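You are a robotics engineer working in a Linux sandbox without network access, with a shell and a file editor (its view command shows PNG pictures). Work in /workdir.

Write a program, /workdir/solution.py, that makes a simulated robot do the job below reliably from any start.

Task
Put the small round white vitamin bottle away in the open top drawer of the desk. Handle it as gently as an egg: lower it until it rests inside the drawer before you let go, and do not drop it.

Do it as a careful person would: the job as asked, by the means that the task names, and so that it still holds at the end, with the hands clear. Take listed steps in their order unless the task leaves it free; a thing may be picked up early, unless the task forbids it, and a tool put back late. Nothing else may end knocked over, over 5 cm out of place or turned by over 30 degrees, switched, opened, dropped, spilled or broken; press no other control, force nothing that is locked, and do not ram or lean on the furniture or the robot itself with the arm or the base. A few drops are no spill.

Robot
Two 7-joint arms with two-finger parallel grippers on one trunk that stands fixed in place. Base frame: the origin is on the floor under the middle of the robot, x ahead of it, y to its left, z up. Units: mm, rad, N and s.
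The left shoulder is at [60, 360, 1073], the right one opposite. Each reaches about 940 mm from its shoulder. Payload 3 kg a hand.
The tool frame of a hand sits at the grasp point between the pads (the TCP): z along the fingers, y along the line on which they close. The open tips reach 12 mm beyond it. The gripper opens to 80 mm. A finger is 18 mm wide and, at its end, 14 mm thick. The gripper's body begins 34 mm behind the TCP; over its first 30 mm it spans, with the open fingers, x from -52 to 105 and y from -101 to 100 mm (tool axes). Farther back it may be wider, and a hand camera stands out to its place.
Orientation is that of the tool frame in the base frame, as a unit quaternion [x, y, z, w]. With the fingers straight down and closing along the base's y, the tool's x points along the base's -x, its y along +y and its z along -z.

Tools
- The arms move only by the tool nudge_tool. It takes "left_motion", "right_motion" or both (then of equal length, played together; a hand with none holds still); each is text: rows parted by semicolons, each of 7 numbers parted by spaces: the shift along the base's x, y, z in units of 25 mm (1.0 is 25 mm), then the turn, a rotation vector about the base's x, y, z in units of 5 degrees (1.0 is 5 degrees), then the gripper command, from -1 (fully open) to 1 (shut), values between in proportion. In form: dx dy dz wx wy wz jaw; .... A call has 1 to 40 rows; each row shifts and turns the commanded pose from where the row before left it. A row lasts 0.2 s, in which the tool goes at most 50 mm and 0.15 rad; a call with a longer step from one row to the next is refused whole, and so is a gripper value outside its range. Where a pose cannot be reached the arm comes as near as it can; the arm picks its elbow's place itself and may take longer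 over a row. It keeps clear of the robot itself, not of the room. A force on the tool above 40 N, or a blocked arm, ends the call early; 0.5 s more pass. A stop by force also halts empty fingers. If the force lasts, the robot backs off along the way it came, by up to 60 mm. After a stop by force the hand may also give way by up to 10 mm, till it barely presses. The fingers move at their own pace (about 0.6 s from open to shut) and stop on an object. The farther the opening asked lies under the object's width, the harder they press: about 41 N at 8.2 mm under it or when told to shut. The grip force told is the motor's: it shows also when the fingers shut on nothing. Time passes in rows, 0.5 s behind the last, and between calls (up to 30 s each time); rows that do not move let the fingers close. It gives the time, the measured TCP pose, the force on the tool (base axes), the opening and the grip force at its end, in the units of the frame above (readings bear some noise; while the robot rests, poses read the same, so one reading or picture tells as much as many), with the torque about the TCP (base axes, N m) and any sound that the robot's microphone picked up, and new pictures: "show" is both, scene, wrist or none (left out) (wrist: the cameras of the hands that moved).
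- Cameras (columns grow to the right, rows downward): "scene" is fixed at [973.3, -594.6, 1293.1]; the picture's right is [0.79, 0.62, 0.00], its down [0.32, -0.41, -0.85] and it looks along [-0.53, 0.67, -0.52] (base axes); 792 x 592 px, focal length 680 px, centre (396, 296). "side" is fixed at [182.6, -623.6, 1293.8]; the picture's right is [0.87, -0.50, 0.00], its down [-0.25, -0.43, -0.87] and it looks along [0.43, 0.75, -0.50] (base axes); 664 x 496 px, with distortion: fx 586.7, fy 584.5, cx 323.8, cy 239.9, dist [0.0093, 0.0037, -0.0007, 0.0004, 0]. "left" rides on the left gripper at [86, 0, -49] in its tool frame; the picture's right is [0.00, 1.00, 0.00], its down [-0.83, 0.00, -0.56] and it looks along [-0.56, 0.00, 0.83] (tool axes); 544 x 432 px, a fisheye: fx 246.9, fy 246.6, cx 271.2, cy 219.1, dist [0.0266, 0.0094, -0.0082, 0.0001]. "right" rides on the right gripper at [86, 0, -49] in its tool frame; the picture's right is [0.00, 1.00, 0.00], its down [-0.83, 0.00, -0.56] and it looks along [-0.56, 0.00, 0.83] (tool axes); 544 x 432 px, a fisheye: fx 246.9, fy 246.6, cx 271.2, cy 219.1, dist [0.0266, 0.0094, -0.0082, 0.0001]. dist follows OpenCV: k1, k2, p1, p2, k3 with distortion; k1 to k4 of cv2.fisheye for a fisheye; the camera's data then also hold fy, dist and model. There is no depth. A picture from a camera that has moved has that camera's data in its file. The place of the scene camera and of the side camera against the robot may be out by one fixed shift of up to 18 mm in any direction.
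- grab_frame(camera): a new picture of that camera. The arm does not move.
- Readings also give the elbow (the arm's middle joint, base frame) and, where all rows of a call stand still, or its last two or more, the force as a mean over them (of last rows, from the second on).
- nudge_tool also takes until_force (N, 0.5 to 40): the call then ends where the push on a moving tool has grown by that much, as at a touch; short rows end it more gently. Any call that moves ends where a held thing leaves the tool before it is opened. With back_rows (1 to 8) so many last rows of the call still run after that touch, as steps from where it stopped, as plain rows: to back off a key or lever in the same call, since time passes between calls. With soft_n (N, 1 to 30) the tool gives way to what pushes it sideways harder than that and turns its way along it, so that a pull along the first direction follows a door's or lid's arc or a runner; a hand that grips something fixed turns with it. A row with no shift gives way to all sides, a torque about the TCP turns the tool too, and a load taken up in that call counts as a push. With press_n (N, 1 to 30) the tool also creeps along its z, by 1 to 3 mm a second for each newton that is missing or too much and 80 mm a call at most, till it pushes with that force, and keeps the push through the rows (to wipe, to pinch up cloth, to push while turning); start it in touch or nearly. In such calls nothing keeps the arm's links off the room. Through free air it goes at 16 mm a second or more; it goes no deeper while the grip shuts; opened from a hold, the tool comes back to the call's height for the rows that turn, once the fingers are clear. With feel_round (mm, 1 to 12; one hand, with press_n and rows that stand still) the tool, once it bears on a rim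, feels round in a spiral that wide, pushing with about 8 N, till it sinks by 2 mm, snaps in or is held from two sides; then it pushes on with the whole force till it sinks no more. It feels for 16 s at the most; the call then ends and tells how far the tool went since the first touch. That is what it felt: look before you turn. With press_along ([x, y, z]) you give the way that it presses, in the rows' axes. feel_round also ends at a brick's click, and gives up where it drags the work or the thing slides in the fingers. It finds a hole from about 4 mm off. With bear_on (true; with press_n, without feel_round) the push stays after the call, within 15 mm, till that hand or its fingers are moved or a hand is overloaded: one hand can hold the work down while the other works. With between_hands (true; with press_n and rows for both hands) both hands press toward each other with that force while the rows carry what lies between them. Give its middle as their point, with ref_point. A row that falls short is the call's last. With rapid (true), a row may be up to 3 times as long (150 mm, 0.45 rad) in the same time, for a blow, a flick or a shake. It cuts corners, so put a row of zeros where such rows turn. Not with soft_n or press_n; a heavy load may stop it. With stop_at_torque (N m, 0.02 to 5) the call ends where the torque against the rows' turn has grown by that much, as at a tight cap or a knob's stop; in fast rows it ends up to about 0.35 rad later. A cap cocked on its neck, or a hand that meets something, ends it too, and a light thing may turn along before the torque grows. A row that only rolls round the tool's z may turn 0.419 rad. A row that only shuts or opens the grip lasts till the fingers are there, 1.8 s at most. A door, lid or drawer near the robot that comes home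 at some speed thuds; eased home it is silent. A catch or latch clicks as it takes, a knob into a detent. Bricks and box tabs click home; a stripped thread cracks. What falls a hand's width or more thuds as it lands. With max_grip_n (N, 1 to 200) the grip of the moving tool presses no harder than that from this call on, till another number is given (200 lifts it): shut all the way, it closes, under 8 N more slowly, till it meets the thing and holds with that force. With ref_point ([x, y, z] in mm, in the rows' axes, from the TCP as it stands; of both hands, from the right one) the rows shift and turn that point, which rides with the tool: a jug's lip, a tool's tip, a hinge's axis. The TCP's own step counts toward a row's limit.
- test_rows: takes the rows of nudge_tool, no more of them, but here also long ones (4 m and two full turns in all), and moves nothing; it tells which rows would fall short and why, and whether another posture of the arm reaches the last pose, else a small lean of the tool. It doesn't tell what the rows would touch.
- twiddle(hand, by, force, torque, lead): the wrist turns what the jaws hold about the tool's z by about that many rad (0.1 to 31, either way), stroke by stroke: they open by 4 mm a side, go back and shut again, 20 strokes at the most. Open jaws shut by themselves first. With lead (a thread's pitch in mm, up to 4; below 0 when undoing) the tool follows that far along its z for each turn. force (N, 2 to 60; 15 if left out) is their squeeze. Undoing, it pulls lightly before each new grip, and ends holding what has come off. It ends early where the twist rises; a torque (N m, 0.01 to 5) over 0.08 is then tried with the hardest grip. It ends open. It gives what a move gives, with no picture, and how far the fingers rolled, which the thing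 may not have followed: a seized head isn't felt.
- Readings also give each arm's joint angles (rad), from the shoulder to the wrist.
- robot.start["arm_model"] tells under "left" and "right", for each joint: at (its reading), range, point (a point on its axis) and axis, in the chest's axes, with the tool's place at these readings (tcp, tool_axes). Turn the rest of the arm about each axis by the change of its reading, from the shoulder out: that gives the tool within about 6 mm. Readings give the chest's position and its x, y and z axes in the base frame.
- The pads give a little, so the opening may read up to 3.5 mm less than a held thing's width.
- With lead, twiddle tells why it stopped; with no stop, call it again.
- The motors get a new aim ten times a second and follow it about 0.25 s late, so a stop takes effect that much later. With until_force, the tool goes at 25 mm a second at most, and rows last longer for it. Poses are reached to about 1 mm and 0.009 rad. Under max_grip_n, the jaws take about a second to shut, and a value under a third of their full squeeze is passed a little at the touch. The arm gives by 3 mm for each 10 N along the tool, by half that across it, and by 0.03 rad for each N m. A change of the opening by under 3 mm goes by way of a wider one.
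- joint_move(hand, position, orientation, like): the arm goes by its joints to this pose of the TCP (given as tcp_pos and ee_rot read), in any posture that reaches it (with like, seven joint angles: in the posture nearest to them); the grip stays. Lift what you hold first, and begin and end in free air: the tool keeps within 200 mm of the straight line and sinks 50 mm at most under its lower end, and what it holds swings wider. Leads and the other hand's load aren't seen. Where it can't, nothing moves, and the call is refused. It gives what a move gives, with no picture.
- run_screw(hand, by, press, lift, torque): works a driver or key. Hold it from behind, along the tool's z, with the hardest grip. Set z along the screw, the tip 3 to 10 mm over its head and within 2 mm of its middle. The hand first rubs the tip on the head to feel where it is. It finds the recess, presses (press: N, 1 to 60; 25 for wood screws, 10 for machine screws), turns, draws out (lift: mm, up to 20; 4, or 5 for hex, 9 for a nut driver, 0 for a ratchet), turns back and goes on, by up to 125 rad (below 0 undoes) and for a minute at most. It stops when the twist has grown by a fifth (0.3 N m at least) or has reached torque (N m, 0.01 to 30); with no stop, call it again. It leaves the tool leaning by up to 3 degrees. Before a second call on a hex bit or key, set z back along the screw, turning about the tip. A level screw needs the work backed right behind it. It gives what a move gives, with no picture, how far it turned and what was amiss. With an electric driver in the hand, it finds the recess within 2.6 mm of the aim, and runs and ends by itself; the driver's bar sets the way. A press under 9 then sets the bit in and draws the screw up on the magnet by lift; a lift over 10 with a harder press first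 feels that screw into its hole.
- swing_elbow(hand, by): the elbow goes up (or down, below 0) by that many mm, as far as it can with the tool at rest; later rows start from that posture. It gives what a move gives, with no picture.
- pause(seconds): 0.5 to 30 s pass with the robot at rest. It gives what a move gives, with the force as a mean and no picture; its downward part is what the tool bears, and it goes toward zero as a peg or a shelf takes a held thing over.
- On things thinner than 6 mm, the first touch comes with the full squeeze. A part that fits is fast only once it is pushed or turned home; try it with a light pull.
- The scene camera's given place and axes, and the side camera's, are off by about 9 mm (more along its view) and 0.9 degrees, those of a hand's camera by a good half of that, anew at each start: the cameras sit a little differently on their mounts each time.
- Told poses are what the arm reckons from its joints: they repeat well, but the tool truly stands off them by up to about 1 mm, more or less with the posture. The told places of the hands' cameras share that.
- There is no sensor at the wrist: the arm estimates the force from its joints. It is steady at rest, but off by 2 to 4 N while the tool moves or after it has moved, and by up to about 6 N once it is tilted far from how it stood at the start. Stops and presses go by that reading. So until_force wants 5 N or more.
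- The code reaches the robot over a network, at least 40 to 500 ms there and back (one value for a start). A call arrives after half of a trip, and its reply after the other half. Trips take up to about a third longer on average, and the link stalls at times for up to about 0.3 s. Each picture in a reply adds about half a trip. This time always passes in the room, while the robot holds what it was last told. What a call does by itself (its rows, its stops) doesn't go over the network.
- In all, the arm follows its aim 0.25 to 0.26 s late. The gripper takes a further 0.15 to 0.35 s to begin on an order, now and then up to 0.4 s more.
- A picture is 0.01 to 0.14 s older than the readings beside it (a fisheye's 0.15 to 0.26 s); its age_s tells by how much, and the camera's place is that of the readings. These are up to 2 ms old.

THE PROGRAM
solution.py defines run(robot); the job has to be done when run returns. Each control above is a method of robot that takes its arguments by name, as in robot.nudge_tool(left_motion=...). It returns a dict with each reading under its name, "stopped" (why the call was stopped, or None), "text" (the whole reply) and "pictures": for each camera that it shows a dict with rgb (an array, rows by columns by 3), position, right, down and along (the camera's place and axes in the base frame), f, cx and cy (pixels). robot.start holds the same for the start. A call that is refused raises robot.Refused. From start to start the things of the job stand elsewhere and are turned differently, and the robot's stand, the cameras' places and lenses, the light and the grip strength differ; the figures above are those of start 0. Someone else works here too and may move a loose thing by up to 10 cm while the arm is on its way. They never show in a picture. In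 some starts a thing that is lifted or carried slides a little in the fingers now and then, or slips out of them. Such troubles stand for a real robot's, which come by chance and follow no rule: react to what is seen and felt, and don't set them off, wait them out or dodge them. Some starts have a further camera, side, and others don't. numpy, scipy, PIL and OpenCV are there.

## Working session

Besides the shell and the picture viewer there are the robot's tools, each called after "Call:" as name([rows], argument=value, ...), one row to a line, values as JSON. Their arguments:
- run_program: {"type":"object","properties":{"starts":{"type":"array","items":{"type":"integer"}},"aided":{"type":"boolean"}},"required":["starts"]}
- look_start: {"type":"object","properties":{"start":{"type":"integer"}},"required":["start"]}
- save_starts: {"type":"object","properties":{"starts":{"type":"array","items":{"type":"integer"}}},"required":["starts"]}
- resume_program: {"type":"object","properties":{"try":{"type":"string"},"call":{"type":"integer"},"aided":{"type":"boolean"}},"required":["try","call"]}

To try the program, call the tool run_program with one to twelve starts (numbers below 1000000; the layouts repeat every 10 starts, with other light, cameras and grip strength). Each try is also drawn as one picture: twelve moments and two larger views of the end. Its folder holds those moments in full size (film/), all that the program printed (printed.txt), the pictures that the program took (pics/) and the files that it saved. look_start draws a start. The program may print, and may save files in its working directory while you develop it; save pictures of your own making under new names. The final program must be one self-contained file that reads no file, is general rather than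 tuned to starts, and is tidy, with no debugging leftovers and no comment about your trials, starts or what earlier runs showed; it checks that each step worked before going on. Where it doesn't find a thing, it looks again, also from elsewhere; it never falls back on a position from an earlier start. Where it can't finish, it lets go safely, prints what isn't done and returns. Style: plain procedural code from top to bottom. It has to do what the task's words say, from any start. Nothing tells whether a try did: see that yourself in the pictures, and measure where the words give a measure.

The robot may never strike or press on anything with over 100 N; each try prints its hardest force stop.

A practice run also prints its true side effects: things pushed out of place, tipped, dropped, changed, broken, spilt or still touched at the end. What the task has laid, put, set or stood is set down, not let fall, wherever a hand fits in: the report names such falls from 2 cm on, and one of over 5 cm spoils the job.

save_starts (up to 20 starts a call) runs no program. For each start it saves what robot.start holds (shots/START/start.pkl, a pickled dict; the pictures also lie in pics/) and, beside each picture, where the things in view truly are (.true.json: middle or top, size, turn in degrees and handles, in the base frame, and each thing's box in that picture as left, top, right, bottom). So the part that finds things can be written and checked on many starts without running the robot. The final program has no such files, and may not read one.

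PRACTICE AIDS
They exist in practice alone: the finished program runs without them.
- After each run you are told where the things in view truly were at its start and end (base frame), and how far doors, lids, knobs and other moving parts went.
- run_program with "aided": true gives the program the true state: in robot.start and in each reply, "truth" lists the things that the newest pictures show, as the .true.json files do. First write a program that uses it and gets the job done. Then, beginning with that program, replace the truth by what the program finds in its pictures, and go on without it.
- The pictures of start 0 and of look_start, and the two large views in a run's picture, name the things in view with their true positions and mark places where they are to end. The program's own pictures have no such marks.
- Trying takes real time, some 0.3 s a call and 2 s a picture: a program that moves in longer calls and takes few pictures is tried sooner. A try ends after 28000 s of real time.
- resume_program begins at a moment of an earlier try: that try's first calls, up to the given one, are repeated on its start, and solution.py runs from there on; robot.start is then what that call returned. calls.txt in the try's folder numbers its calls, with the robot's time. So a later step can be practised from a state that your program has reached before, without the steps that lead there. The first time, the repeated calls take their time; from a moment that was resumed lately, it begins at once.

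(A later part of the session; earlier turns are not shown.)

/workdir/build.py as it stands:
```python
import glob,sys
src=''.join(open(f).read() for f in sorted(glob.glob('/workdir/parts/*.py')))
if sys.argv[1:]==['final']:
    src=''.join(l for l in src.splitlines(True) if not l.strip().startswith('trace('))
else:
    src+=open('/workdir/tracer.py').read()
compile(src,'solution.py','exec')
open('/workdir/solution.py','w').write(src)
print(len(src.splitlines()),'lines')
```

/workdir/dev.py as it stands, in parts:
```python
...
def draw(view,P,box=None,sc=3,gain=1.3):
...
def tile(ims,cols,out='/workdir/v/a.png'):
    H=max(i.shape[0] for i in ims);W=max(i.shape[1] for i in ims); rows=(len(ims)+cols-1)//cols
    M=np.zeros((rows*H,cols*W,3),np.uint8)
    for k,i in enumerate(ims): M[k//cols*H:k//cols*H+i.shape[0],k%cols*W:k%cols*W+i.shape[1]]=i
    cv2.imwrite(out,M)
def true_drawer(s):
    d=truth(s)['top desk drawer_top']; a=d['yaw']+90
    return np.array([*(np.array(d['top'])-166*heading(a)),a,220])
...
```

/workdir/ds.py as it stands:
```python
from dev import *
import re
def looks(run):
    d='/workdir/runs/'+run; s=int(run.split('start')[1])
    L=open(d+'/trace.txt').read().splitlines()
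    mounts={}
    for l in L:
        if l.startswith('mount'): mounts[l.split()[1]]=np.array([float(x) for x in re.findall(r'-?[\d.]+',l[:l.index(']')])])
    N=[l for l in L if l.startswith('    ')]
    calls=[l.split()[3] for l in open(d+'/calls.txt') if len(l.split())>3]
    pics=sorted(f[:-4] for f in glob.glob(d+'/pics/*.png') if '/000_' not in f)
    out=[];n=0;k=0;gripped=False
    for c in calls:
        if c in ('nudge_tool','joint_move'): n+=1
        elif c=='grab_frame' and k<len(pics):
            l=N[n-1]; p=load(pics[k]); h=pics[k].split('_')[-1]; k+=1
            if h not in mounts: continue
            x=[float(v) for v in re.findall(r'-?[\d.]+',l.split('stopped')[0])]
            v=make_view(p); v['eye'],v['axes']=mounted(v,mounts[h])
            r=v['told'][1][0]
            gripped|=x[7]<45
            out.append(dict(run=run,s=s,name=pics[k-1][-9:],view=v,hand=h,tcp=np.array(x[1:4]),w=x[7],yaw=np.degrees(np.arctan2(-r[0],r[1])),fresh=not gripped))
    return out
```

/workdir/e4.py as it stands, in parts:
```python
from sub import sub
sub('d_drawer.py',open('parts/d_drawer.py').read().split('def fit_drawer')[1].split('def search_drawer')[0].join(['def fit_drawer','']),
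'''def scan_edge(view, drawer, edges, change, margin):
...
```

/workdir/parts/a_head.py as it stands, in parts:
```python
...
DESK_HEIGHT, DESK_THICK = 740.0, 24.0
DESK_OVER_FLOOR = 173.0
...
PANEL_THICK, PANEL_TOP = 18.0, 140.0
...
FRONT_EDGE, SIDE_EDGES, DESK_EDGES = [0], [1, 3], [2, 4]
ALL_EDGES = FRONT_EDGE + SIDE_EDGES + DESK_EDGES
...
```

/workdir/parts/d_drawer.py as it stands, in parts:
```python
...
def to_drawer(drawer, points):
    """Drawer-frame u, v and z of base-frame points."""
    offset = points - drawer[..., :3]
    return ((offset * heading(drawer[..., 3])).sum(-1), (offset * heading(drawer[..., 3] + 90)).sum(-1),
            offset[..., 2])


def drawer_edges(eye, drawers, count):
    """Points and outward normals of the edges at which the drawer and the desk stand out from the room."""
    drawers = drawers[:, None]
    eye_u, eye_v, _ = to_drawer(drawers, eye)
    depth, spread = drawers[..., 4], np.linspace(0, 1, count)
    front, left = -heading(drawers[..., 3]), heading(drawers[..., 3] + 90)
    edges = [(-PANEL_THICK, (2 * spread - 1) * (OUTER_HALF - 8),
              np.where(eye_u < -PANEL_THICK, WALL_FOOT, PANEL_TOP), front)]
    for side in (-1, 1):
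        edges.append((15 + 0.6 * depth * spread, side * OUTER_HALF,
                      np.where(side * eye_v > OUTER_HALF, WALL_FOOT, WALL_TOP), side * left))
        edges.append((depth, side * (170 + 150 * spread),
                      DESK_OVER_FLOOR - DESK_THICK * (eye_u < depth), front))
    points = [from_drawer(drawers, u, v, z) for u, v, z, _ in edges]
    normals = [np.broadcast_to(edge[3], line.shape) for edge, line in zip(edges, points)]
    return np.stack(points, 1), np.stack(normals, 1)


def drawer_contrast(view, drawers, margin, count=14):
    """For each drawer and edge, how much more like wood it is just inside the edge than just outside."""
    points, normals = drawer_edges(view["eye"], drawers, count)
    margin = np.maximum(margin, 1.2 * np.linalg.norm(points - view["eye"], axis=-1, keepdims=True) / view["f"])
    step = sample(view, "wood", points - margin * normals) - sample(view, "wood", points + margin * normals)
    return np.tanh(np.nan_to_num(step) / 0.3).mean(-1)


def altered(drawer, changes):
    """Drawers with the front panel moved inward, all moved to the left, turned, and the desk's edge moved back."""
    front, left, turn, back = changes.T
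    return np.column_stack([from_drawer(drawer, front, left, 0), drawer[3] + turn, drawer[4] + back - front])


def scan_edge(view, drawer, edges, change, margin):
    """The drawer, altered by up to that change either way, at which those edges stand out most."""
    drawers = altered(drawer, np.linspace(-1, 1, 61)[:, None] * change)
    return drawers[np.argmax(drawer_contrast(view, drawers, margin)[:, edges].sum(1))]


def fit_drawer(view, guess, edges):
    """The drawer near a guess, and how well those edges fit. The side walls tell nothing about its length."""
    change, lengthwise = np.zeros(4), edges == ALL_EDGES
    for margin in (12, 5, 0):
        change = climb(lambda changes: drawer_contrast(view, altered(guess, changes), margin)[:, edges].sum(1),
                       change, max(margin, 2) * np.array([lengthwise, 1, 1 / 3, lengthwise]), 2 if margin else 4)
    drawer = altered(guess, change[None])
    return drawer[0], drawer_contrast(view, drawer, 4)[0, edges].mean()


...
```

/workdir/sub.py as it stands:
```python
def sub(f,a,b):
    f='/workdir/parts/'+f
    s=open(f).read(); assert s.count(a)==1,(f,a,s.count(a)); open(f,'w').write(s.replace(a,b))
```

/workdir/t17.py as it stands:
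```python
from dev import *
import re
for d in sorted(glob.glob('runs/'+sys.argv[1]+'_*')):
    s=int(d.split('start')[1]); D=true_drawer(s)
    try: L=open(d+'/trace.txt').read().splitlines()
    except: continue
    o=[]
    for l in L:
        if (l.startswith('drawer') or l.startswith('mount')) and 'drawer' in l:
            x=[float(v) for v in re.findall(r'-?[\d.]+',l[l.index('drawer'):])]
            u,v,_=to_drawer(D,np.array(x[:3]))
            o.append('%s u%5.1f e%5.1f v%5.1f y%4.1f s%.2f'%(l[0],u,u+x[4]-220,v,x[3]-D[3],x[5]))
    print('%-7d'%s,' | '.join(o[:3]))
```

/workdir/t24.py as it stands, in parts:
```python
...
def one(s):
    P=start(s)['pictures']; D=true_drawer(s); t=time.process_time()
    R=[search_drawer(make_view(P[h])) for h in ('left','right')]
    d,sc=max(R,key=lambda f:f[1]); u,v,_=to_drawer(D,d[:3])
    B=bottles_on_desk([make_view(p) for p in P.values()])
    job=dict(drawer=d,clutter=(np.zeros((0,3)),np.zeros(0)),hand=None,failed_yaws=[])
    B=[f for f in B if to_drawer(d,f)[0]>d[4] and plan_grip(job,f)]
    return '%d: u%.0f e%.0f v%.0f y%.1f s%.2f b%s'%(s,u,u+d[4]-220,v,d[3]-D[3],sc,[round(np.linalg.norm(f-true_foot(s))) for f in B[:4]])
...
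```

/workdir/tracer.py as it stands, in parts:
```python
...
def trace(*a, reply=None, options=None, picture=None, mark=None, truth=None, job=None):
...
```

Call:
run_program(starts=[481568,11118,522228,733338,944448,655558,66661,877771])

```text
start 481568: the program ran to its end; ended at 141 s after 69 calls; force stops 0; side effects: none; picture: runs/029_start481568/film.png
truly, at the start (base frame, mm): vitamin bottle middle [571.0, 342.0, 788.0], turned 105.0 degrees; top desk drawer top [782.0, -46.0, 567.0], turned -45.0 degrees; lid middle [571.0, 342.0, 830.0], turned 105.0 degrees; drinking straw middle [665.0, 579.0, 844.0], turned -47.0 degrees; felt marker middle [654.0, 505.0, 746.0], turned -66.0 degrees; ballpoint pen middle [670.0, 481.0, 746.0], turned 14.0 degrees; earbud case lid middle [579.0, 569.0, 751.0], turned to -0.0 degrees (shut 0.0, open 105.0); short pen middle [610.0, 547.0, 743.0], turned 73.0 degrees; empty earbud case middle [579.0, 569.0, 744.0], turned -15.0 degrees; plastic cup middle [682.0, 574.0, 820.0], turned -45.0 degrees; spare keycap middle [720.0, 474.0, 745.0], turned -10.0 degrees; marker cap middle [704.0, 527.0, 747.0], turned -66.0 degrees; memory stick middle [627.0, 620.0, 745.0], turned 155.0 degrees
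truly, at the end (base frame, mm): vitamin bottle middle [733.0, -108.0, 615.0], turned 84.0 degrees; top desk drawer top [782.0, -46.0, 567.0], turned -45.0 degrees; lid middle [733.0, -108.0, 657.0], turned 84.0 degrees; top desk drawer middle [762.0, -67.0, 609.0], slid to 280.0 (shut 0.0, open 290.0); eraser middle [758.0, -79.0, 573.0], turned -46.0 degrees; usb stick middle [701.0, -128.0, 571.0], turned -50.0 degrees; drinking straw middle [665.0, 579.0, 844.0], turned -47.0 degrees; highlighter middle [807.0, -22.0, 576.0], turned -42.0 degrees; earbud case lid middle [579.0, 569.0, 751.0], turned to -0.0 degrees (shut 0.0, open 105.0); empty earbud case middle [579.0, 569.0, 744.0], turned -15.0 degrees; plastic cup middle [682.0, 574.0, 820.0], turned -45.0 degrees; short pen middle [610.0, 547.0, 743.0], turned 73.0 degrees; usb stick middle [864.0, 27.0, 571.0], turned -38.0 degrees; felt marker middle [654.0, 505.0, 746.0], turned -66.0 degrees; ballpoint pen middle [670.0, 481.0, 746.0], turned 14.0 degrees
truly, parts that move: earbud case lid turns from 0 (shut) to 105 (open) degrees: -0 at the start, -0 to -0 on the way, -0 at the end; top desk drawer slides from 0 (shut) to 290 (open) mm: 280 at the start, 280 to 280 on the way, 280 at the end; low c synth key slides from 0 (shut) to 6 (open) mm: -0 at the start, -0 to -0 on the way, -0 at the end; low d synth key slides from 0 (shut) to 6 (open) mm: -0 at the start, -0 to -0 on the way, -0 at the end; low e synth key slides from 0 (shut) to 6 (open) mm: -0 at the start, -0 to -0 on the way, -0 at the end; low a synth key slides from 0 (shut) to 6 (open) mm: -0 at the start, -0 to -0 on the way, -0 at the end; low g synth key slides from 0 (shut) to 6 (open) mm: -0 at the start, -0 to -0 on the way,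 -0 at the end; middle d synth key slides from 0 (shut) to 6 (open) mm: -0 at the start, -0 to -0 on the way, -0 at the end
The bottle stands in the drawer.

start 11118: the program ran to its end; ended at 135 s after 69 calls; force stops 0; side effects: none; picture: runs/029_start11118/film.png
truly, at the start (base frame, mm): vitamin bottle middle [571.0, 342.0, 788.0], turned 105.0 degrees; top desk drawer top [782.0, -46.0, 567.0], turned -45.0 degrees; lid middle [571.0, 342.0, 830.0], turned 105.0 degrees
truly, at the end (base frame, mm): vitamin bottle middle [733.0, -107.0, 615.0], turned 85.0 degrees; top desk drawer top [782.0, -46.0, 567.0], turned -45.0 degrees; lid middle [733.0, -107.0, 657.0], turned 85.0 degrees; top desk drawer middle [762.0, -67.0, 609.0], slid to 280.0 (shut 0.0, open 290.0); eraser middle [758.0, -79.0, 573.0], turned -46.0 degrees; usb stick middle [701.0, -128.0, 571.0], turned -50.0 degrees; drinking straw middle [665.0, 579.0, 844.0], turned -47.0 degrees; highlighter middle [807.0, -22.0, 576.0], turned -42.0 degrees; earbud case lid middle [579.0, 569.0, 751.0], turned to -0.0 degrees (shut 0.0, open 105.0); empty earbud case middle [579.0, 569.0, 744.0], turned -15.0 degrees; plastic cup middle [682.0, 574.0, 820.0], turned -45.0 degrees; short pen middle [610.0, 547.0, 743.0], turned 73.0 degrees; felt marker middle [654.0, 505.0, 746.0], turned -66.0 degrees; ballpoint pen middle [670.0, 481.0, 746.0], turned 14.0 degrees
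truly, parts that move: top desk drawer slides from 0 (shut) to 290 (open) mm: 280 at the start, 280 to 280 on the way, 280 at the end; earbud case lid turns from 0 (shut) to 105 (open) degrees: -0 at the start, -0 to -0 on the way, -0 at the end; low c synth key slides from 0 (shut) to 6 (open) mm: -0 at the start, -0 to -0 on the way, -0 at the end; low d synth key slides from 0 (shut) to 6 (open) mm: -0 at the start, -0 to -0 on the way, -0 at the end; low e synth key slides from 0 (shut) to 6 (open) mm: -0 at the start, -0 to -0 on the way, -0 at the end; low a synth key slides from 0 (shut) to 6 (open) mm: -0 at the start, -0 to -0 on the way, -0 at the end; low g synth key slides from 0 (shut) to 6 (open) mm: -0 at the start, -0 to -0 on the way, -0 at the end; middle d synth key slides from 0 (shut) to 6 (open) mm: -0 at the start, -0 to -0 on the way, -0 at the end
The bottle stands in the drawer.

start 522228: the program ran to its end; ended at 144 s after 69 calls; force stops 0; side effects: none; picture: runs/029_start522228/film.png
truly, at the start (base frame, mm): vitamin bottle middle [571.0, 342.0, 788.0], turned 105.0 degrees; top desk drawer top [782.0, -46.0, 567.0], turned -45.0 degrees; lid middle [571.0, 342.0, 830.0], turned 105.0 degrees; drinking straw middle [665.0, 579.0, 844.0], turned -47.0 degrees; felt marker middle [654.0, 505.0, 746.0], turned -66.0 degrees; ballpoint pen middle [670.0, 481.0, 746.0], turned 14.0 degrees; plastic cup middle [682.0, 574.0, 820.0], turned -45.0 degrees; earbud case lid middle [579.0, 569.0, 751.0], turned to -0.0 degrees (shut 0.0, open 105.0); short pen middle [610.0, 547.0, 743.0], turned 73.0 degrees; empty earbud case middle [579.0, 569.0, 744.0], turned -15.0 degrees; spare keycap middle [720.0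, 474.0, 745.0], turned -10.0 degrees; marker cap middle [704.0, 527.0, 747.0], turned -66.0 degrees; memory stick middle [627.0, 620.0, 745.0], turned 155.0 degrees
truly, at the end (base frame, mm): vitamin bottle middle [732.0, -108.0, 615.0], turned 85.0 degrees; top desk drawer top [782.0, -46.0, 567.0], turned -45.0 degrees; lid middle [732.0, -108.0, 657.0], turned 85.0 degrees; top desk drawer middle [762.0, -67.0, 609.0], slid to 280.0 (shut 0.0, open 290.0); eraser middle [758.0, -79.0, 573.0], turned -46.0 degrees; usb stick middle [701.0, -128.0, 571.0], turned -50.0 degrees; drinking straw middle [665.0, 579.0, 844.0], turned -47.0 degrees; highlighter middle [807.0, -22.0, 576.0], turned -42.0 degrees; earbud case lid middle [579.0, 569.0, 751.0], turned to -0.0 degrees (shut 0.0, open 105.0); empty earbud case middle [579.0, 569.0, 744.0], turned -15.0 degrees; plastic cup middle [682.0, 574.0, 820.0], turned -45.0 degrees; short pen middle [610.0, 547.0, 743.0], turned 73.0 degrees; usb stick middle [864.0, 27.0, 571.0], turned -38.0 degrees; felt marker middle [654.0, 505.0, 746.0], turned -66.0 degrees; ballpoint pen middle [670.0, 481.0, 746.0], turned 14.0 degrees
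truly, parts that move: earbud case lid turns from 0 (shut) to 105 (open) degrees: -0 at the start, -0 to -0 on the way, -0 at the end; top desk drawer slides from 0 (shut) to 290 (open) mm: 280 at the start, 280 to 280 on the way, 280 at the end; low c synth key slides from 0 (shut) to 6 (open) mm: -0 at the start, -0 to -0 on the way, -0 at the end; low d synth key slides from 0 (shut) to 6 (open) mm: -0 at the start, -0 to -0 on the way, -0 at the end; low e synth key slides from 0 (shut) to 6 (open) mm: -0 at the start, -0 to -0 on the way, -0 at the end; low a synth key slides from 0 (shut) to 6 (open) mm: -0 at the start, -0 to -0 on the way, -0 at the end; low g synth key slides from 0 (shut) to 6 (open) mm: -0 at the start, -0 to -0 on the way, -0 at the end; middle d synth key slides from 0 (shut) to 6 (open) mm: -0 at the start, -0 to -0 on the way, -0 at the end
The bottle stands in the drawer.

start 733338: the program ran to its end; ended at 138 s after 69 calls; force stops 0; side effects: none; picture: runs/029_start733338/film.png
truly, at the start (base frame, mm): vitamin bottle middle [571.0, 342.0, 788.0], turned 105.0 degrees; top desk drawer top [782.0, -46.0, 567.0], turned -45.0 degrees; lid middle [571.0, 342.0, 830.0], turned 105.0 degrees; drinking straw middle [665.0, 579.0, 844.0], turned -47.0 degrees; plastic cup middle [682.0, 574.0, 820.0], turned -45.0 degrees; felt marker middle [654.0, 505.0, 746.0], turned -66.0 degrees; ballpoint pen middle [670.0, 481.0, 746.0], turned 14.0 degrees; earbud case lid middle [579.0, 569.0, 751.0], turned to -0.0 degrees (shut 0.0, open 105.0); short pen middle [610.0, 547.0, 743.0], turned 73.0 degrees; spare keycap middle [720.0, 474.0, 745.0], turned -10.0 degrees; empty earbud case middle [579.0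, 569.0, 744.0], turned -15.0 degrees; marker cap middle [704.0, 527.0, 747.0], turned -66.0 degrees; memory stick middle [627.0, 620.0, 745.0], turned 155.0 degrees; drawstring lens pouch middle [636.0, 736.0, 814.0], turned -45.0 degrees; laptop cable plug middle [926.0, 617.0, 918.0], turned -28.0 degrees; mobile phone middle [765.0, 649.0, 744.0], turned -42.0 degrees
truly, at the end (base frame, mm): vitamin bottle middle [727.0, -103.0, 615.0], turned 84.0 degrees; top desk drawer top [782.0, -46.0, 567.0], turned -45.0 degrees; lid middle [727.0, -103.0, 657.0], turned 84.0 degrees; top desk drawer middle [762.0, -67.0, 609.0], slid to 280.0 (shut 0.0, open 290.0); eraser middle [758.0, -79.0, 573.0], turned -46.0 degrees; usb stick middle [701.0, -128.0, 571.0], turned -50.0 degrees; drinking straw middle [665.0, 579.0, 844.0], turned -47.0 degrees; highlighter middle [807.0, -22.0, 576.0], turned -42.0 degrees; earbud case lid middle [579.0, 569.0, 751.0], turned to -0.0 degrees (shut 0.0, open 105.0); empty earbud case middle [579.0, 569.0, 744.0], turned -15.0 degrees; plastic cup middle [682.0, 574.0, 820.0], turned -45.0 degrees; short pen middle [610.0, 547.0, 743.0], turned 73.0 degrees; felt marker middle [654.0, 505.0, 746.0], turned -66.0 degrees; ballpoint pen middle [670.0, 481.0, 746.0], turned 14.0 degrees
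truly, parts that move: earbud case lid turns from 0 (shut) to 105 (open) degrees: -0 at the start, -0 to -0 on the way, -0 at the end; top desk drawer slides from 0 (shut) to 290 (open) mm: 280 at the start, 280 to 280 on the way, 280 at the end; low c synth key slides from 0 (shut) to 6 (open) mm: -0 at the start, -0 to -0 on the way, -0 at the end; low d synth key slides from 0 (shut) to 6 (open) mm: -0 at the start, -0 to -0 on the way, -0 at the end; low e synth key slides from 0 (shut) to 6 (open) mm: -0 at the start, -0 to -0 on the way, -0 at the end; low a synth key slides from 0 (shut) to 6 (open) mm: -0 at the start, -0 to -0 on the way, -0 at the end; low g synth key slides from 0 (shut) to 6 (open) mm: -0 at the start, -0 to -0 on the way, -0 at the end; middle d synth key slides from 0 (shut) to 6 (open) mm: -0 at the start, -0 to -0 on the way, -0 at the end
The bottle stands in the drawer.

start 944448: the program ran to its end; ended at 136 s after 69 calls; force stops 0; side effects: none; picture: runs/029_start944448/film.png
truly, at the start (base frame, mm): vitamin bottle middle [571.0, 342.0, 788.0], turned 105.0 degrees; top desk drawer top [782.0, -47.0, 567.0], turned -45.0 degrees; lid middle [571.0, 342.0, 830.0], turned 105.0 degrees; drinking straw middle [665.0, 578.0, 844.0], turned -47.0 degrees; plastic cup middle [682.0, 573.0, 820.0], turned -45.0 degrees; ballpoint pen middle [670.0, 481.0, 746.0], turned 14.0 degrees; felt marker middle [654.0, 505.0, 746.0], turned -66.0 degrees; spare keycap middle [720.0, 473.0, 745.0], turned -10.0 degrees; short pen middle [610.0, 546.0, 743.0], turned 73.0 degrees; earbud case lid middle [579.0, 569.0, 751.0], turned to -0.0 degrees (shut 0.0, open 105.0); marker cap middle [704.0, 527.0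, 747.0], turned -66.0 degrees; empty earbud case middle [579.0, 569.0, 744.0], turned -15.0 degrees
truly, at the end (base frame, mm): vitamin bottle middle [727.0, -103.0, 615.0], turned 85.0 degrees; top desk drawer top [782.0, -47.0, 567.0], turned -45.0 degrees; lid middle [727.0, -103.0, 657.0], turned 85.0 degrees; top desk drawer middle [762.0, -67.0, 609.0], slid to 280.0 (shut 0.0, open 290.0); eraser middle [758.0, -79.0, 573.0], turned -46.0 degrees; usb stick middle [701.0, -128.0, 571.0], turned -50.0 degrees; drinking straw middle [665.0, 578.0, 844.0], turned -47.0 degrees; highlighter middle [807.0, -22.0, 576.0], turned -42.0 degrees; earbud case lid middle [579.0, 569.0, 751.0], turned to -0.0 degrees (shut 0.0, open 105.0); empty earbud case middle [579.0, 569.0, 744.0], turned -15.0 degrees; plastic cup middle [682.0, 573.0, 820.0], turned -45.0 degrees; short pen middle [610.0, 546.0, 743.0], turned 73.0 degrees; usb stick middle [864.0, 27.0, 571.0], turned -38.0 degrees; felt marker middle [654.0, 505.0, 746.0], turned -66.0 degrees; ballpoint pen middle [670.0, 481.0, 746.0], turned 14.0 degrees
truly, parts that move: earbud case lid turns from 0 (shut) to 105 (open) degrees: -0 at the start, -0 to -0 on the way, -0 at the end; top desk drawer slides from 0 (shut) to 290 (open) mm: 280 at the start, 280 to 280 on the way, 280 at the end; low c synth key slides from 0 (shut) to 6 (open) mm: -0 at the start, -0 to -0 on the way, -0 at the end; low d synth key slides from 0 (shut) to 6 (open) mm: -0 at the start, -0 to -0 on the way, -0 at the end; low e synth key slides from 0 (shut) to 6 (open) mm: -0 at the start, -0 to -0 on the way, -0 at the end; low a synth key slides from 0 (shut) to 6 (open) mm: -0 at the start, -0 to -0 on the way, -0 at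 the end; low g synth key slides from 0 (shut) to 6 (open) mm: -0 at the start, -0 to -0 on the way, -0 at the end; middle d synth key slides from 0 (shut) to 6 (open) mm: -0 at the start, -0 to -0 on the way, -0 at the end
The bottle stands in the drawer.

start 655558: the program ran to its end; ended at 154 s after 69 calls; force stops 0; side effects: none; picture: runs/029_start655558/film.png
truly, at the start (base frame, mm): vitamin bottle middle [571.0, 342.0, 788.0], turned 105.0 degrees; top desk drawer top [782.0, -46.0, 567.0], turned -45.0 degrees; lid middle [571.0, 342.0, 830.0], turned 105.0 degrees; ballpoint pen middle [670.0, 481.0, 746.0], turned 14.0 degrees; felt marker middle [654.0, 505.0, 746.0], turned -66.0 degrees; drinking straw middle [665.0, 579.0, 844.0], turned -47.0 degrees
truly, at the end (base frame, mm): vitamin bottle middle [733.0, -108.0, 615.0], turned 84.0 degrees; top desk drawer top [782.0, -46.0, 567.0], turned -45.0 degrees; lid middle [733.0, -108.0, 657.0], turned 84.0 degrees; top desk drawer middle [762.0, -67.0, 609.0], slid to 280.0 (shut 0.0, open 290.0); eraser middle [758.0, -79.0, 573.0], turned -46.0 degrees; usb stick middle [701.0, -128.0, 571.0], turned -50.0 degrees; highlighter middle [807.0, -22.0, 576.0], turned -42.0 degrees; earbud case lid middle [579.0, 569.0, 751.0], turned to -0.0 degrees (shut 0.0, open 105.0); empty earbud case middle [579.0, 569.0, 744.0], turned -15.0 degrees; plastic cup middle [682.0, 574.0, 820.0], turned -45.0 degrees; short pen middle [610.0, 547.0, 743.0], turned 73.0 degrees; felt marker middle [654.0, 505.0, 746.0], turned -66.0 degrees; ballpoint pen middle [670.0, 481.0, 746.0], turned 14.0 degrees
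truly, parts that move: top desk drawer slides from 0 (shut) to 290 (open) mm: 280 at the start, 280 to 280 on the way, 280 at the end; earbud case lid turns from 0 (shut) to 105 (open) degrees: -0 at the start, -0 to -0 on the way, -0 at the end; low c synth key slides from 0 (shut) to 6 (open) mm: -0 at the start, -0 to -0 on the way, -0 at the end; low d synth key slides from 0 (shut) to 6 (open) mm: -0 at the start, -0 to -0 on the way, -0 at the end; low e synth key slides from 0 (shut) to 6 (open) mm: -0 at the start, -0 to -0 on the way, -0 at the end; low f synth key slides from 0 (shut) to 6 (open) mm: -0 at the start, -0 to -0 on the way, -0 at the end; low g synth key slides from 0 (shut) to 6 (open) mm: -0 at the start, -0 to -0 on the way, -0 at the end; low a synth key slides from 0 (shut) to 6 (open) mm: -0 at the start, -0 to -0 on the way, -0 at the end
The bottle stands in the drawer.

start 66661: the program ran to its end; ended at 120 s after 58 calls; force stops 0; side effects: none; picture: runs/029_start66661/film.png
truly, at the start (base frame, mm): vitamin bottle middle [861.0, 85.0, 788.0], turned -58.0 degrees; top desk drawer top [570.0, -186.0, 567.0], turned -90.0 degrees
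truly, at the end (base frame, mm): vitamin bottle middle [491.0, -196.0, 615.0], turned 141.0 degrees; top desk drawer top [570.0, -186.0, 567.0], turned -90.0 degrees; lid middle [491.0, -196.0, 657.0], turned 141.0 degrees; top desk drawer middle [541.0, -186.0, 609.0], slid to 280.0 (shut 0.0, open 290.0); eraser middle [530.0, -192.0, 573.0], turned -91.0 degrees; usb stick middle [455.0, -186.0, 571.0], turned -95.0 degrees; highlighter middle [605.0, -186.0, 576.0], turned -87.0 degrees; usb stick middle [680.0, -192.0, 571.0], turned -83.0 degrees
truly, parts that move: top desk drawer slides from 0 (shut) to 290 (open) mm: 280 at the start, 280 to 280 on the way, 280 at the end; low c synth key slides from 0 (shut) to 6 (open) mm: -0 at the start, -0 to -0 on the way, -0 at the end; low d synth key slides from 0 (shut) to 6 (open) mm: -0 at the start, -0 to -0 on the way, -0 at the end; earbud case lid turns from 0 (shut) to 105 (open) degrees: -0 at the start, -0 to -0 on the way, -0 at the end; low e synth key slides from 0 (shut) to 6 (open) mm: -0 at the start, -0 to -0 on the way, -0 at the end; low c sharp synth key slides from 0 (shut) to 6 (open) mm: -0 at the start, -0 to -0 on the way, -0 at the end; laptop control key slides from 0 (shut) to 1 (open) mm: -0 at the start, -0 to -0 on the way, -0 at the end; low f synth key slides from 0 (shut) to 6 (open) mm: -0 at the start, -0 to -0 on the way, -0 at the end
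The bottle stands in the drawer.

start 877771: the program ran to its end; ended at 116 s after 58 calls; force stops 0; side effects: none; picture: runs/029_start877771/film.png
truly, at the start (base frame, mm): vitamin bottle middle [861.0, 85.0, 788.0], turned -58.0 degrees; top desk drawer top [570.0, -186.0, 567.0], turned -90.0 degrees
truly, at the end (base frame, mm): vitamin bottle middle [490.0, -192.0, 615.0], turned 141.0 degrees; top desk drawer top [570.0, -186.0, 567.0], turned -90.0 degrees; lid middle [490.0, -192.0, 657.0], turned 141.0 degrees; top desk drawer middle [541.0, -186.0, 609.0], slid to 280.0 (shut 0.0, open 290.0); eraser middle [530.0, -192.0, 573.0], turned -91.0 degrees; usb stick middle [455.0, -186.0, 571.0], turned -95.0 degrees; highlighter middle [605.0, -186.0, 576.0], turned -87.0 degrees; usb stick middle [680.0, -192.0, 571.0], turned -83.0 degrees
truly, parts that move: top desk drawer slides from 0 (shut) to 290 (open) mm: 280 at the start, 280 to 280 on the way, 280 at the end; low c synth key slides from 0 (shut) to 6 (open) mm: -0 at the start, -0 to -0 on the way, -0 at the end; low d synth key slides from 0 (shut) to 6 (open) mm: -0 at the start, -0 to -0 on the way, -0 at the end; earbud case lid turns from 0 (shut) to 105 (open) degrees: -0 at the start, -0 to -0 on the way, -0 at the end; low e synth key slides from 0 (shut) to 6 (open) mm: -0 at the start, -0 to -0 on the way, -0 at the end; low c sharp synth key slides from 0 (shut) to 6 (open) mm: -0 at the start, -0 to -0 on the way, -0 at the end; low f synth key slides from 0 (shut) to 6 (open) mm: -0 at the start, -0 to -0 on the way, -0 at the end; low d sharp synth key slides from 0 (shut) to 6 (open) mm: -0 at the start, -0 to -0 on the way, -0 at the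 end
The bottle stands in the drawer.
```

```bash
cd /workdir && python rep.py 029; python t17.py 029 | cut -c1-170
```

```text
029_start11118 lv743.75 P:l,-2,0,F btw0.91 grip T0.4 pads [0.93 0.18 0.12] again lv739.25 P:r,-133,-15,T btw0.94 grip room25.2 u87.5 v-9 T0.2 pads [0.91 0.12 0.11] fin0.92 | j3 0.6 j7 -3.4
029_start481568 lv737.19 P:l,-1,0,F btw0.69 grip hold[0.0, 0.33, -3.0, 1.33, 0.92, -0.54, 87.3] T0.3 pads [0.93 0.18 0.1 ] again lv739.81 P:r,-131,-15,T btw0.88 grip room25.2 u87.0 v-9 T0.1 pads [0.93 0.19 0.18] fin0.95 | j3 1.0 j7 -3.4
029_start522228 lv745.81 P:l,-1,0,F btw0.97 grip T0.4 pads [0.91 0.25 0.14] again lv739.25 P:r,-133,-15,T btw0.76 grip room25.3 u86.5 v-9 T0.1 pads [0.94 0.15 0.16] fin0.97 | j3 1.2 j7 -3.4
029_start655558 lv745.06 P:l,-1,0,F btw0.95 grip T-0.1 pads [0.89 0.13 0.09] again lv738.5 P:r,-133,-15,T btw0.91 grip room25.7 u88.5 v-9 T0.2 pads [0.93 0.16 0.12] fin0.91 | j3 1.1 j7 -3.4
029_start66661 lv742.44 P:l,-19,20,F btw0.96 grip T-0.1 pads [0.89 0.25 0.36] again P:l,-21,0,T btw0.97 grip room25.2 u86.5 v-8 T0.0 pads [0.81 0.23 0.25] fin0.93 | j3 0.6 j7 -2.3
029_start733338 lv741.5 P:l,-1,0,F btw0.93 grip T0.2 pads [0.89 0.13 0.1 ] again lv738.88 P:r,-132,-15,T btw0.89 grip room25.7 u87.5 v-2 T0.1 pads [0.94 0.23 0.14] fin0.93 | j3 1.1 j7 -3.4
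029_start877771 lv741.69 P:l,-18,20,F btw0.96 grip T-0.2 pads [0.95 0.36 0.33] again P:l,-21,0,T btw0.99 grip room25.3 u87.5 v-7 T-0.2 pads [0.79 0.25 0.26] fin0.91 | j3 0.6 j7 -2.3
029_start944448 lv743.56 P:l,-2,0,F btw0.96 grip T0.0 pads [0.8  0.14 0.13] again lv738.69 P:r,-133,-15,T btw0.78 grip room25.2 u87.0 v-1 T0.0 pads [0.95 0.14 0.13] fin0.96 | j3 1.1 j7 -3.4
11118   d u  3.5 e  0.2 v -4.8 y 0.5 s0.81 | m u  0.4 e  0.2 v  0.2 y 0.0 s0.86 | m u  0.2 e  0.2 v -0.3 y-0.1 s0.85
481568  d u -1.2 e -5.4 v -0.6 y-0.6 s0.76 | m u  0.1 e 13.1 v -1.7 y 1.8 s0.82 | m u  1.0 e  0.5 v  1.1 y 0.0 s0.86
522228  d u  2.7 e  3.2 v  0.4 y 0.2 s0.82 | m u  1.7 e -0.3 v  0.7 y-0.2 s0.87 | m u  1.2 e  0.5 v  0.4 y-0.1 s0.91
655558  d u  2.3 e  5.6 v  6.6 y 0.4 s0.83 | m u  2.9 e  2.6 v -0.4 y 0.0 s0.86 | m u  0.1 e  0.6 v  1.1 y 0.0 s0.87
66661   d u  5.2 e -1.5 v -6.0 y 0.0 s0.80 | m u -1.2 e -1.5 v -0.5 y 0.0 s0.86 | d u -1.2 e -1.5 v -0.8 y-0.1 s0.98
733338  d u -7.4 e -3.7 v  0.6 y-0.2 s0.84 | m u  2.8 e 10.6 v  0.1 y 1.4 s0.82 | m u  0.8 e  1.3 v  1.8 y-0.1 s0.88
877771  d u  2.2 e -3.5 v -9.8 y-0.1 s0.75 | m u  0.5 e  0.5 v  1.2 y 0.0 s0.84 | d u  0.5 e  0.5 v  1.0 y-0.1 s0.98
944448  d u -2.7 e -2.7 v  3.6 y-0.1 s0.78 | m u  0.3 e  0.3 v -0.4 y-0.1 s0.84 | m u  1.1 e  1.1 v  0.1 y-0.1 s0.90
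```

```bash
cd /workdir && cat > t30.py <<'E'
from ds import *
ims=[]
for run in ('029_start481568','029_start733338','026_start95674'):
    l=looks(run)[0]; v=l['view']; T=true_drawer(l['s'])
    L=[x for x in open('runs/'+run+'/trace.txt') if x.startswith('mount')][0]
    D=np.array([float(x) for x in re.findall(r'-?[\d.]+',L.split('drawer')[1])][:5])
    print(run,'fit',drawer_contrast(v,D[None],0),'true',drawer_contrast(v,T[None],0))
    for e in (2,4):
        ds_=altered(T,np.array([[0,0,0,k] for k in range(-8,26,2)],float)); print(e,drawer_contrast(v,ds_,0)[:,e])
    P=drawer_edges(v['eye'],D[None],14)[0].reshape(-1,3)
    ims.append(draw(v,P,box=(190,0,354),sc=1.3,gain=1.2))
    w=dict(v,rgb=np.dstack([np.clip(v['wood']*200,0,255)]*3))
    ims.append(draw(w,P,box=(190,0,354),sc=1.3,gain=1))
tile(ims[::2]+ims[1::2],3)
E
python t30.py
```

```text
029_start481568 fit [[0.73 0.7  0.57 0.63 0.59]] true [[0.77 0.72 0.05 0.59 0.18]]
2 [-0.01 -0.01 -0.02 -0.    0.05  0.17  0.36  0.54  0.63  0.61  0.49  0.37  0.35  0.45  0.56  0.61  0.54]
4 [0.06 0.07 0.07 0.07 0.18 0.45 0.64 0.6  0.36 0.13 0.07 0.19 0.39 0.48 0.38 0.17 0.04]
029_start733338 fit [[0.75 0.7  0.68 0.56 0.54]] true [[0.59 0.56 0.39 0.56 0.21]]
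2 [-0.01  0.01  0.06  0.19  0.39  0.57  0.65  0.6   0.47  0.36  0.41  0.57  0.69  0.7   0.59  0.4   0.21]
4 [0.05 0.05 0.04 0.07 0.21 0.47 0.6  0.5  0.23 0.06 0.09 0.3  0.53 0.55 0.36 0.13 0.02]
026_start95674 fit [[0.7  0.66 0.66 0.69 0.37]] true [[0.63 0.65 0.63 0.73 0.37]]
2 [0.03 0.12 0.29 0.5  0.63 0.64 0.55 0.43 0.41 0.53 0.67 0.71 0.64 0.47 0.26 0.11 0.03]
4 [0.04 0.06 0.12 0.25 0.37 0.41 0.28 0.12 0.05 0.12 0.25 0.32 0.25 0.12 0.03 0.   0.  ]
```

View /workdir/v/a.png

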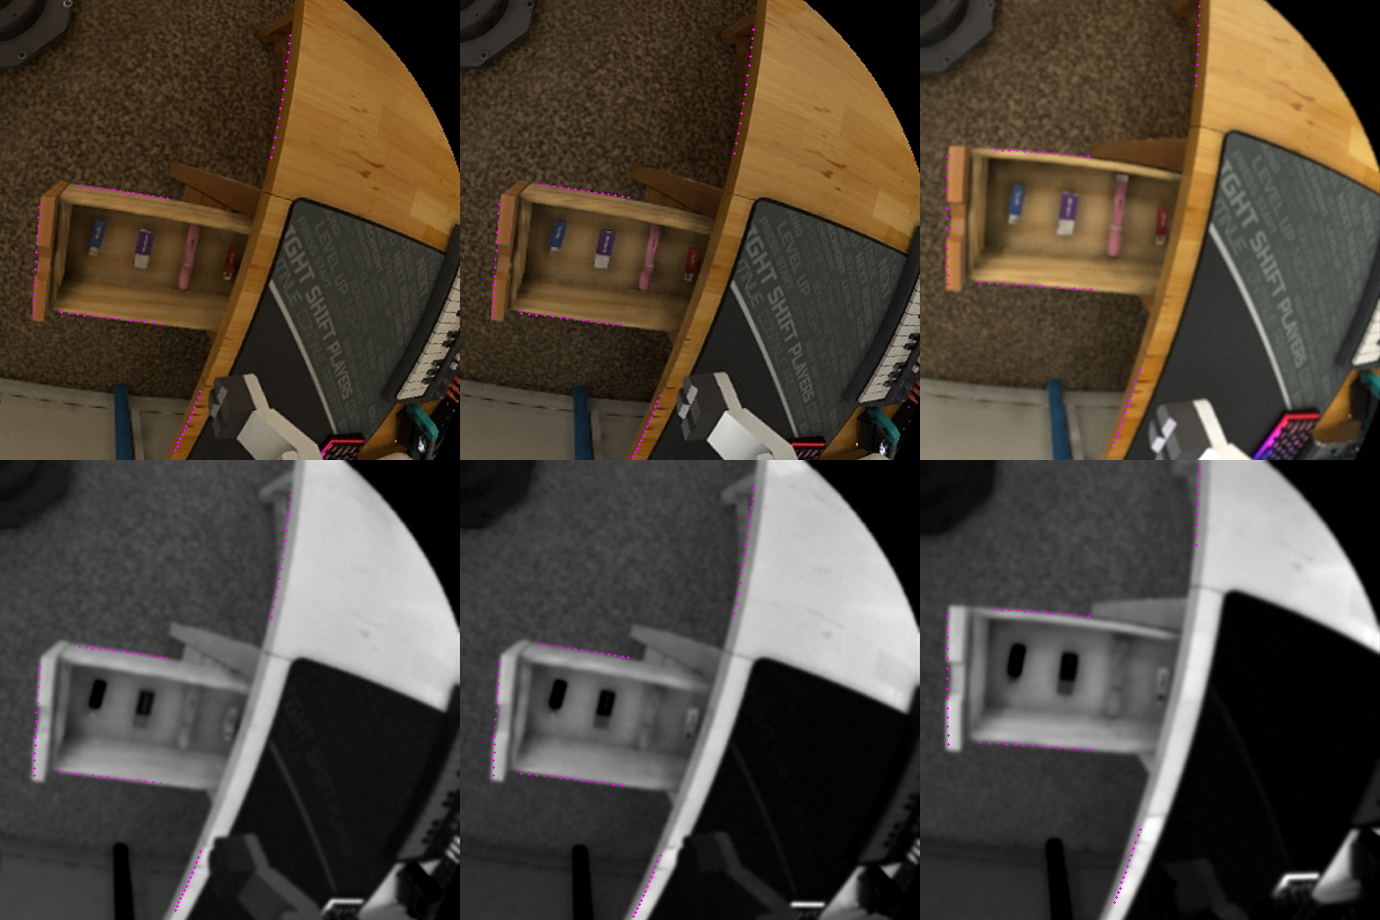

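```bash
cd /workdir && cat > t31.py <<'E'
from ds import *
import os
rng=np.random.default_rng(0)
def err(D,d):
    u,v,_=to_drawer(D,d[:3]); return [u,u+d[4]-220,v,d[3]-D[3]]
A=[]
for run in sorted(r.split('/')[-1] for p in ('016','017','019','020','021','025','026','028','029') for r in glob.glob('runs/'+p+'_*')):
    try: l=looks(run)[0]
    except Exception: continue
    if not 970<l['tcp'][2]<990: continue
    D=true_drawer(l['s']); E=[]
    for k in range(6):
        g=altered(D,rng.uniform(-1,1,(1,4))*[30,12,1.2,14])[0]
        d,sc=fit_drawer(l["view"],scan_edge(l["view"],g,FRONT_EDGE,(120,0,0,0),10),ALL_EDGES); E.append(err(D,d)+[sc])
    E=np.array(E); A.append(E)
    if abs(E[:,1]).max()>5 or abs(E[:,0]).max()>5: print(run,E.min(0),E.max(0))
A=np.concatenate(A); print(len(A),'min',A.min(0),'max',A.max(0),'sd',A.std(0))
E
echo before; python t31.py; python - <<'E'
from sub import sub
sub('d_drawer.py','''    edges = [(-PANEL_THICK,''','''    # Seen from the front, the desk's top shows two edges. Every third point lies on the upper one.
    desk_z = DESK_OVER_FLOOR - DESK_THICK * (eye_u < depth) * (np.arange(count) % 3 != 1)
    edges = [(-PANEL_THICK,''')
sub('d_drawer.py','''        edges.append((depth, side * (170 + 150 * spread),
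                      DESK_OVER_FLOOR - DESK_THICK * (eye_u < depth), front))
''','''        edges.append((depth, side * (170 + 150 * spread), desk_z, front))
''')
E
echo after; python t31.py; cat t24.py
```

```text
before
016_start138 [ 1.61  0.39 -0.61  0.02  0.82] [1.96 7.82 1.8  1.61 0.83]
016_start777776 [-0.28 -0.18 -1.41 -0.05  0.86] [ 0.04  5.05 -0.1   1.07  0.86]
019_start138 [ 0.81  1.48 -0.23  0.04  0.83] [1.05 8.83 2.1  1.63 0.83]
019_start777776 [-0.18 -0.64 -1.47 -0.09  0.78] [0.12 6.42 0.52 1.4  0.82]
020_start777776 [-0.14 -0.65 -1.84 -0.15  0.77] [0.07 6.18 0.23 1.29 0.82]
026_start139018 [-0.53  2.7  -3.32  0.09  0.83] [-0.25  9.23 -1.13  1.49  0.85]
026_start51230 [ 0.3  -0.68 -2.19  0.01  0.84] [ 0.48  6.34 -0.05  1.48  0.85]
026_start84563 [-1.19 -0.27 -1.32 -1.27  0.8 ] [-0.95  6.46  0.72  0.12  0.84]
026_start95674 [ 2.06  1.36 -1.37 -0.15  0.81] [2.72 6.97 0.78 1.46 0.81]
028_start481568 [1.17 7.53 0.46 0.57 0.84] [1.31 7.71 0.72 0.61 0.84]
029_start11118 [ 0.39 -0.01 -1.9  -0.03  0.85] [0.57 6.58 0.28 1.41 0.86]
029_start481568 [-0.12  6.64 -1.7   0.43  0.82] [ 0.22 13.13  0.5   1.87  0.84]
029_start733338 [ 2.73  4.2   0.06 -0.02  0.82] [ 2.89 17.19  2.11  1.45  0.83]
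264 min [-1.96 -3.04 -3.32 -1.27  0.77] max [ 2.89 17.19  2.19  1.87  0.93] sd [1.05 3.13 1.12 0.43 0.03]
after
028_start481568 [1.17 7.3  0.46 0.57 0.83] [1.31 7.53 0.65 0.61 0.83]
029_start481568 [0.01 6.43 0.24 0.43 0.83] [0.22 6.64 0.5  0.48 0.83]
029_start522228 [ 1.52 -6.78 -1.11 -0.2   0.74] [ 1.78 -0.6   0.71  1.15  0.78]
264 min [-1.94 -6.78 -3.26 -0.43  0.74] max [2.9  7.53 2.18 1.15 0.85] sd [1.05 1.96 1.08 0.17 0.03]
from dev import *
import os
from multiprocessing import Pool
def one(s):
    P=start(s)['pictures']; D=true_drawer(s); t=time.process_time()
    R=[search_drawer(make_view(P[h])) for h in ('left','right')]
    d,sc=max(R,key=lambda f:f[1]); u,v,_=to_drawer(D,d[:3])
    B=bottles_on_desk([make_view(p) for p in P.values()])
    job=dict(drawer=d,clutter=(np.zeros((0,3)),np.zeros(0)),hand=None,failed_yaws=[])
    B=[f for f in B if to_drawer(d,f)[0]>d[4] and plan_grip(job,f)]
    return '%d: u%.0f e%.0f v%.0f y%.1f s%.2f b%s'%(s,u,u+d[4]-220,v,d[3]-D[3],sc,[round(np.linalg.norm(f-true_foot(s))) for f in B[:4]])
S=sorted(int(x) for x in os.listdir('shots') if x.isdigit() and int(x)>=int(sys.argv[1]))
with Pool(4) as p: print(' | '.join(p.map(one,S)))
```

```bash
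cd /workdir && cp parts/d_drawer.py /tmp/d_keep.py && for var in "s/% 3 != 1/% 4 != 1/" "s/% 3 != 1/% 5 != 2/" "s/for margin in (12, 5, 0)/for margin in (12, 7, 4, 0)/"; do cp /tmp/d_keep.py parts/d_drawer.py; sed -i "$var" parts/d_drawer.py; echo "== $var"; python t31.py; done; cp /tmp/d_keep.py parts/d_drawer.py
```

```text
== s/% 3 != 1/% 4 != 1/
028_start481568 [1.17 7.45 0.46 0.57 0.83] [1.31 7.63 0.65 0.61 0.83]
029_start481568 [0.01 6.39 0.24 0.43 0.83] [0.22 6.64 0.5  0.48 0.83]
264 min [-1.94 -3.14 -3.26 -0.43  0.76] max [2.9  7.63 2.19 0.61 0.86] sd [1.06 1.92 1.06 0.15 0.03]
== s/% 3 != 1/% 5 != 2/
028_start481568 [1.17 7.34 0.46 0.57 0.83] [1.31 7.55 0.72 0.65 0.83]
029_start481568 [0.01 6.43 0.3  0.43 0.83] [0.26 6.64 0.5  0.51 0.83]
264 min [-1.94 -3.04 -3.26 -0.43  0.77] max [2.9  7.55 2.26 0.65 0.88] sd [1.05 1.93 1.07 0.15 0.03]
== s/for margin in (12, 5, 0)/for margin in (12, 7, 4, 0)/
028_start481568 [1.17 7.3  0.46 0.57 0.83] [1.31 7.53 0.65 0.61 0.83]
029_start481568 [0.01 6.43 0.24 0.43 0.83] [0.22 6.64 0.5  0.48 0.83]
264 min [-1.94 -3.1  -3.26 -0.43  0.74] max [2.9  7.53 2.18 0.61 0.85] sd [1.05 1.92 1.08 0.15 0.03]
```

```bash
cd /workdir && sed -i 's/% 3 != 1/% 4 != 1/; s/Every third point/Every fourth point/' parts/d_drawer.py && sed -n 17,35p parts/d_drawer.py && timeout 560 python t24.py 0 > /tmp/t24.out; python - <<'E'
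import re,numpy as np
R=open('/tmp/t24.out').read().split(' | ')
A=np.array([[float(x) for x in re.match(r'(\d+): u(\S+) e(\S+) v(\S+) y(\S+) s(\S+) b\[(\d+)',r).groups()] for r in R])
np.set_printoptions(suppress=True); print(len(A),A.min(0)[1:],A.max(0)[1:])
print([r for r,a in zip(R,A) if abs(a[1])>20 or abs(a[2])>20 or a[5]<0.66 or a[6]>25])
E
```

```text
def drawer_edges(eye, drawers, count):
    """Points and outward normals of the edges at which the drawer and the desk stand out from the room."""
    drawers = drawers[:, None]
    eye_u, eye_v, _ = to_drawer(drawers, eye)
    depth, spread = drawers[..., 4], np.linspace(0, 1, count)
    front, left = -heading(drawers[..., 3]), heading(drawers[..., 3] + 90)
    # Seen from the front, the desk's top shows two edges. Every fourth point lies on the upper one.
    desk_z = DESK_OVER_FLOOR - DESK_THICK * (eye_u < depth) * (np.arange(count) % 4 != 1)
    edges = [(-PANEL_THICK, (2 * spread - 1) * (OUTER_HALF - 8),
              np.where(eye_u < -PANEL_THICK, WALL_FOOT, PANEL_TOP), front)]
    for side in (-1, 1):
        edges.append((15 + 0.6 * depth * spread, side * OUTER_HALF,
                      np.where(side * eye_v > OUTER_HALF, WALL_FOOT, WALL_TOP), side * left))
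        edges.append((depth, side * (170 + 150 * spread), desk_z, front))
    points = [from_drawer(drawers, u, v, z) for u, v, z, _ in edges]
    normals = [np.broadcast_to(edge[3], line.shape) for edge, line in zip(edges, points)]
    return np.stack(points, 1), np.stack(normals, 1)
80 [-18.   -16.   -15.    -1.3    0.61   0.  ] [68.   15.   10.    0.8   0.88 36.  ]
['19: u-7 e-6 v1 y-0.7 s0.72 b[26, 22, 22, 4]', '53: u3 e-4 v1 y0.2 s0.61 b[34, 9, 11, 6]', '2004: u-1 e-4 v-2 y0.0 s0.83 b[36, 4, 31]', '2013: u26 e-2 v7 y-0.3 s0.61 b[24, 15, 11, 19]', '2041: u68 e1 v-1 y0.6 s0.68 b[6, 5, 31]', '3000: u1 e1 v3 y-0.3 s0.86 b[28, 8, 14, 14]']
```

```bash
cd /workdir && cp parts/d_drawer.py /tmp/d_new.py && sed -i 's/ \* (np.arange(count) % 4 != 1)//' parts/d_drawer.py && timeout 560 python t24.py 0 > /tmp/t24_old.out; cp /tmp/d_new.py parts/d_drawer.py; python - <<'E'
import re,numpy as np
np.set_printoptions(suppress=True)
for f in ('/tmp/t24_old.out','/tmp/t24.out'):
    R=open(f).read().split(' | ')
    A=np.array([[float(x) for x in re.match(r'(\d+): u(\S+) e(\S+) v(\S+) y(\S+) s(\S+) b\[(\d+)',r).groups()] for r in R])
    print(f,A.min(0)[1:],A.max(0)[1:],'lowest scores',np.sort(A[:,5])[:6],'mean',A[:,5].mean().round(3),[r[:32] for r,a in zip(R,A) if abs(a[1])>20])
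E
python build.py final && grep -c "% 4 != 1" solution.py
```

```text
/tmp/t24_old.out [-18.  -16.  -13.   -1.3   0.6   0. ] [25.   14.   10.    0.7   0.93 36.  ] lowest scores [0.6  0.6  0.7  0.71 0.72 0.72] mean 0.823 ['2013: u25 e-0 v7 y-0.2 s0.60 b[2']
/tmp/t24.out [-18.   -16.   -15.    -1.3    0.61   0.  ] [68.   15.   10.    0.8   0.88 36.  ] lowest scores [0.61 0.61 0.66 0.66 0.68 0.7 ] mean 0.766 ['2013: u26 e-2 v7 y-0.3 s0.61 b[2', '2041: u68 e1 v-1 y0.6 s0.68 b[6,']
858 lines
1
```

```bash
cd /workdir && python build.py final && cp solution.py final_v30.py && grep -cE "trace|truth|FAULT|open\(" solution.py; md5sum solution.py
```

```text
858 lines
0
683ef2b1d10371559511e9ca337843e7  solution.py
```

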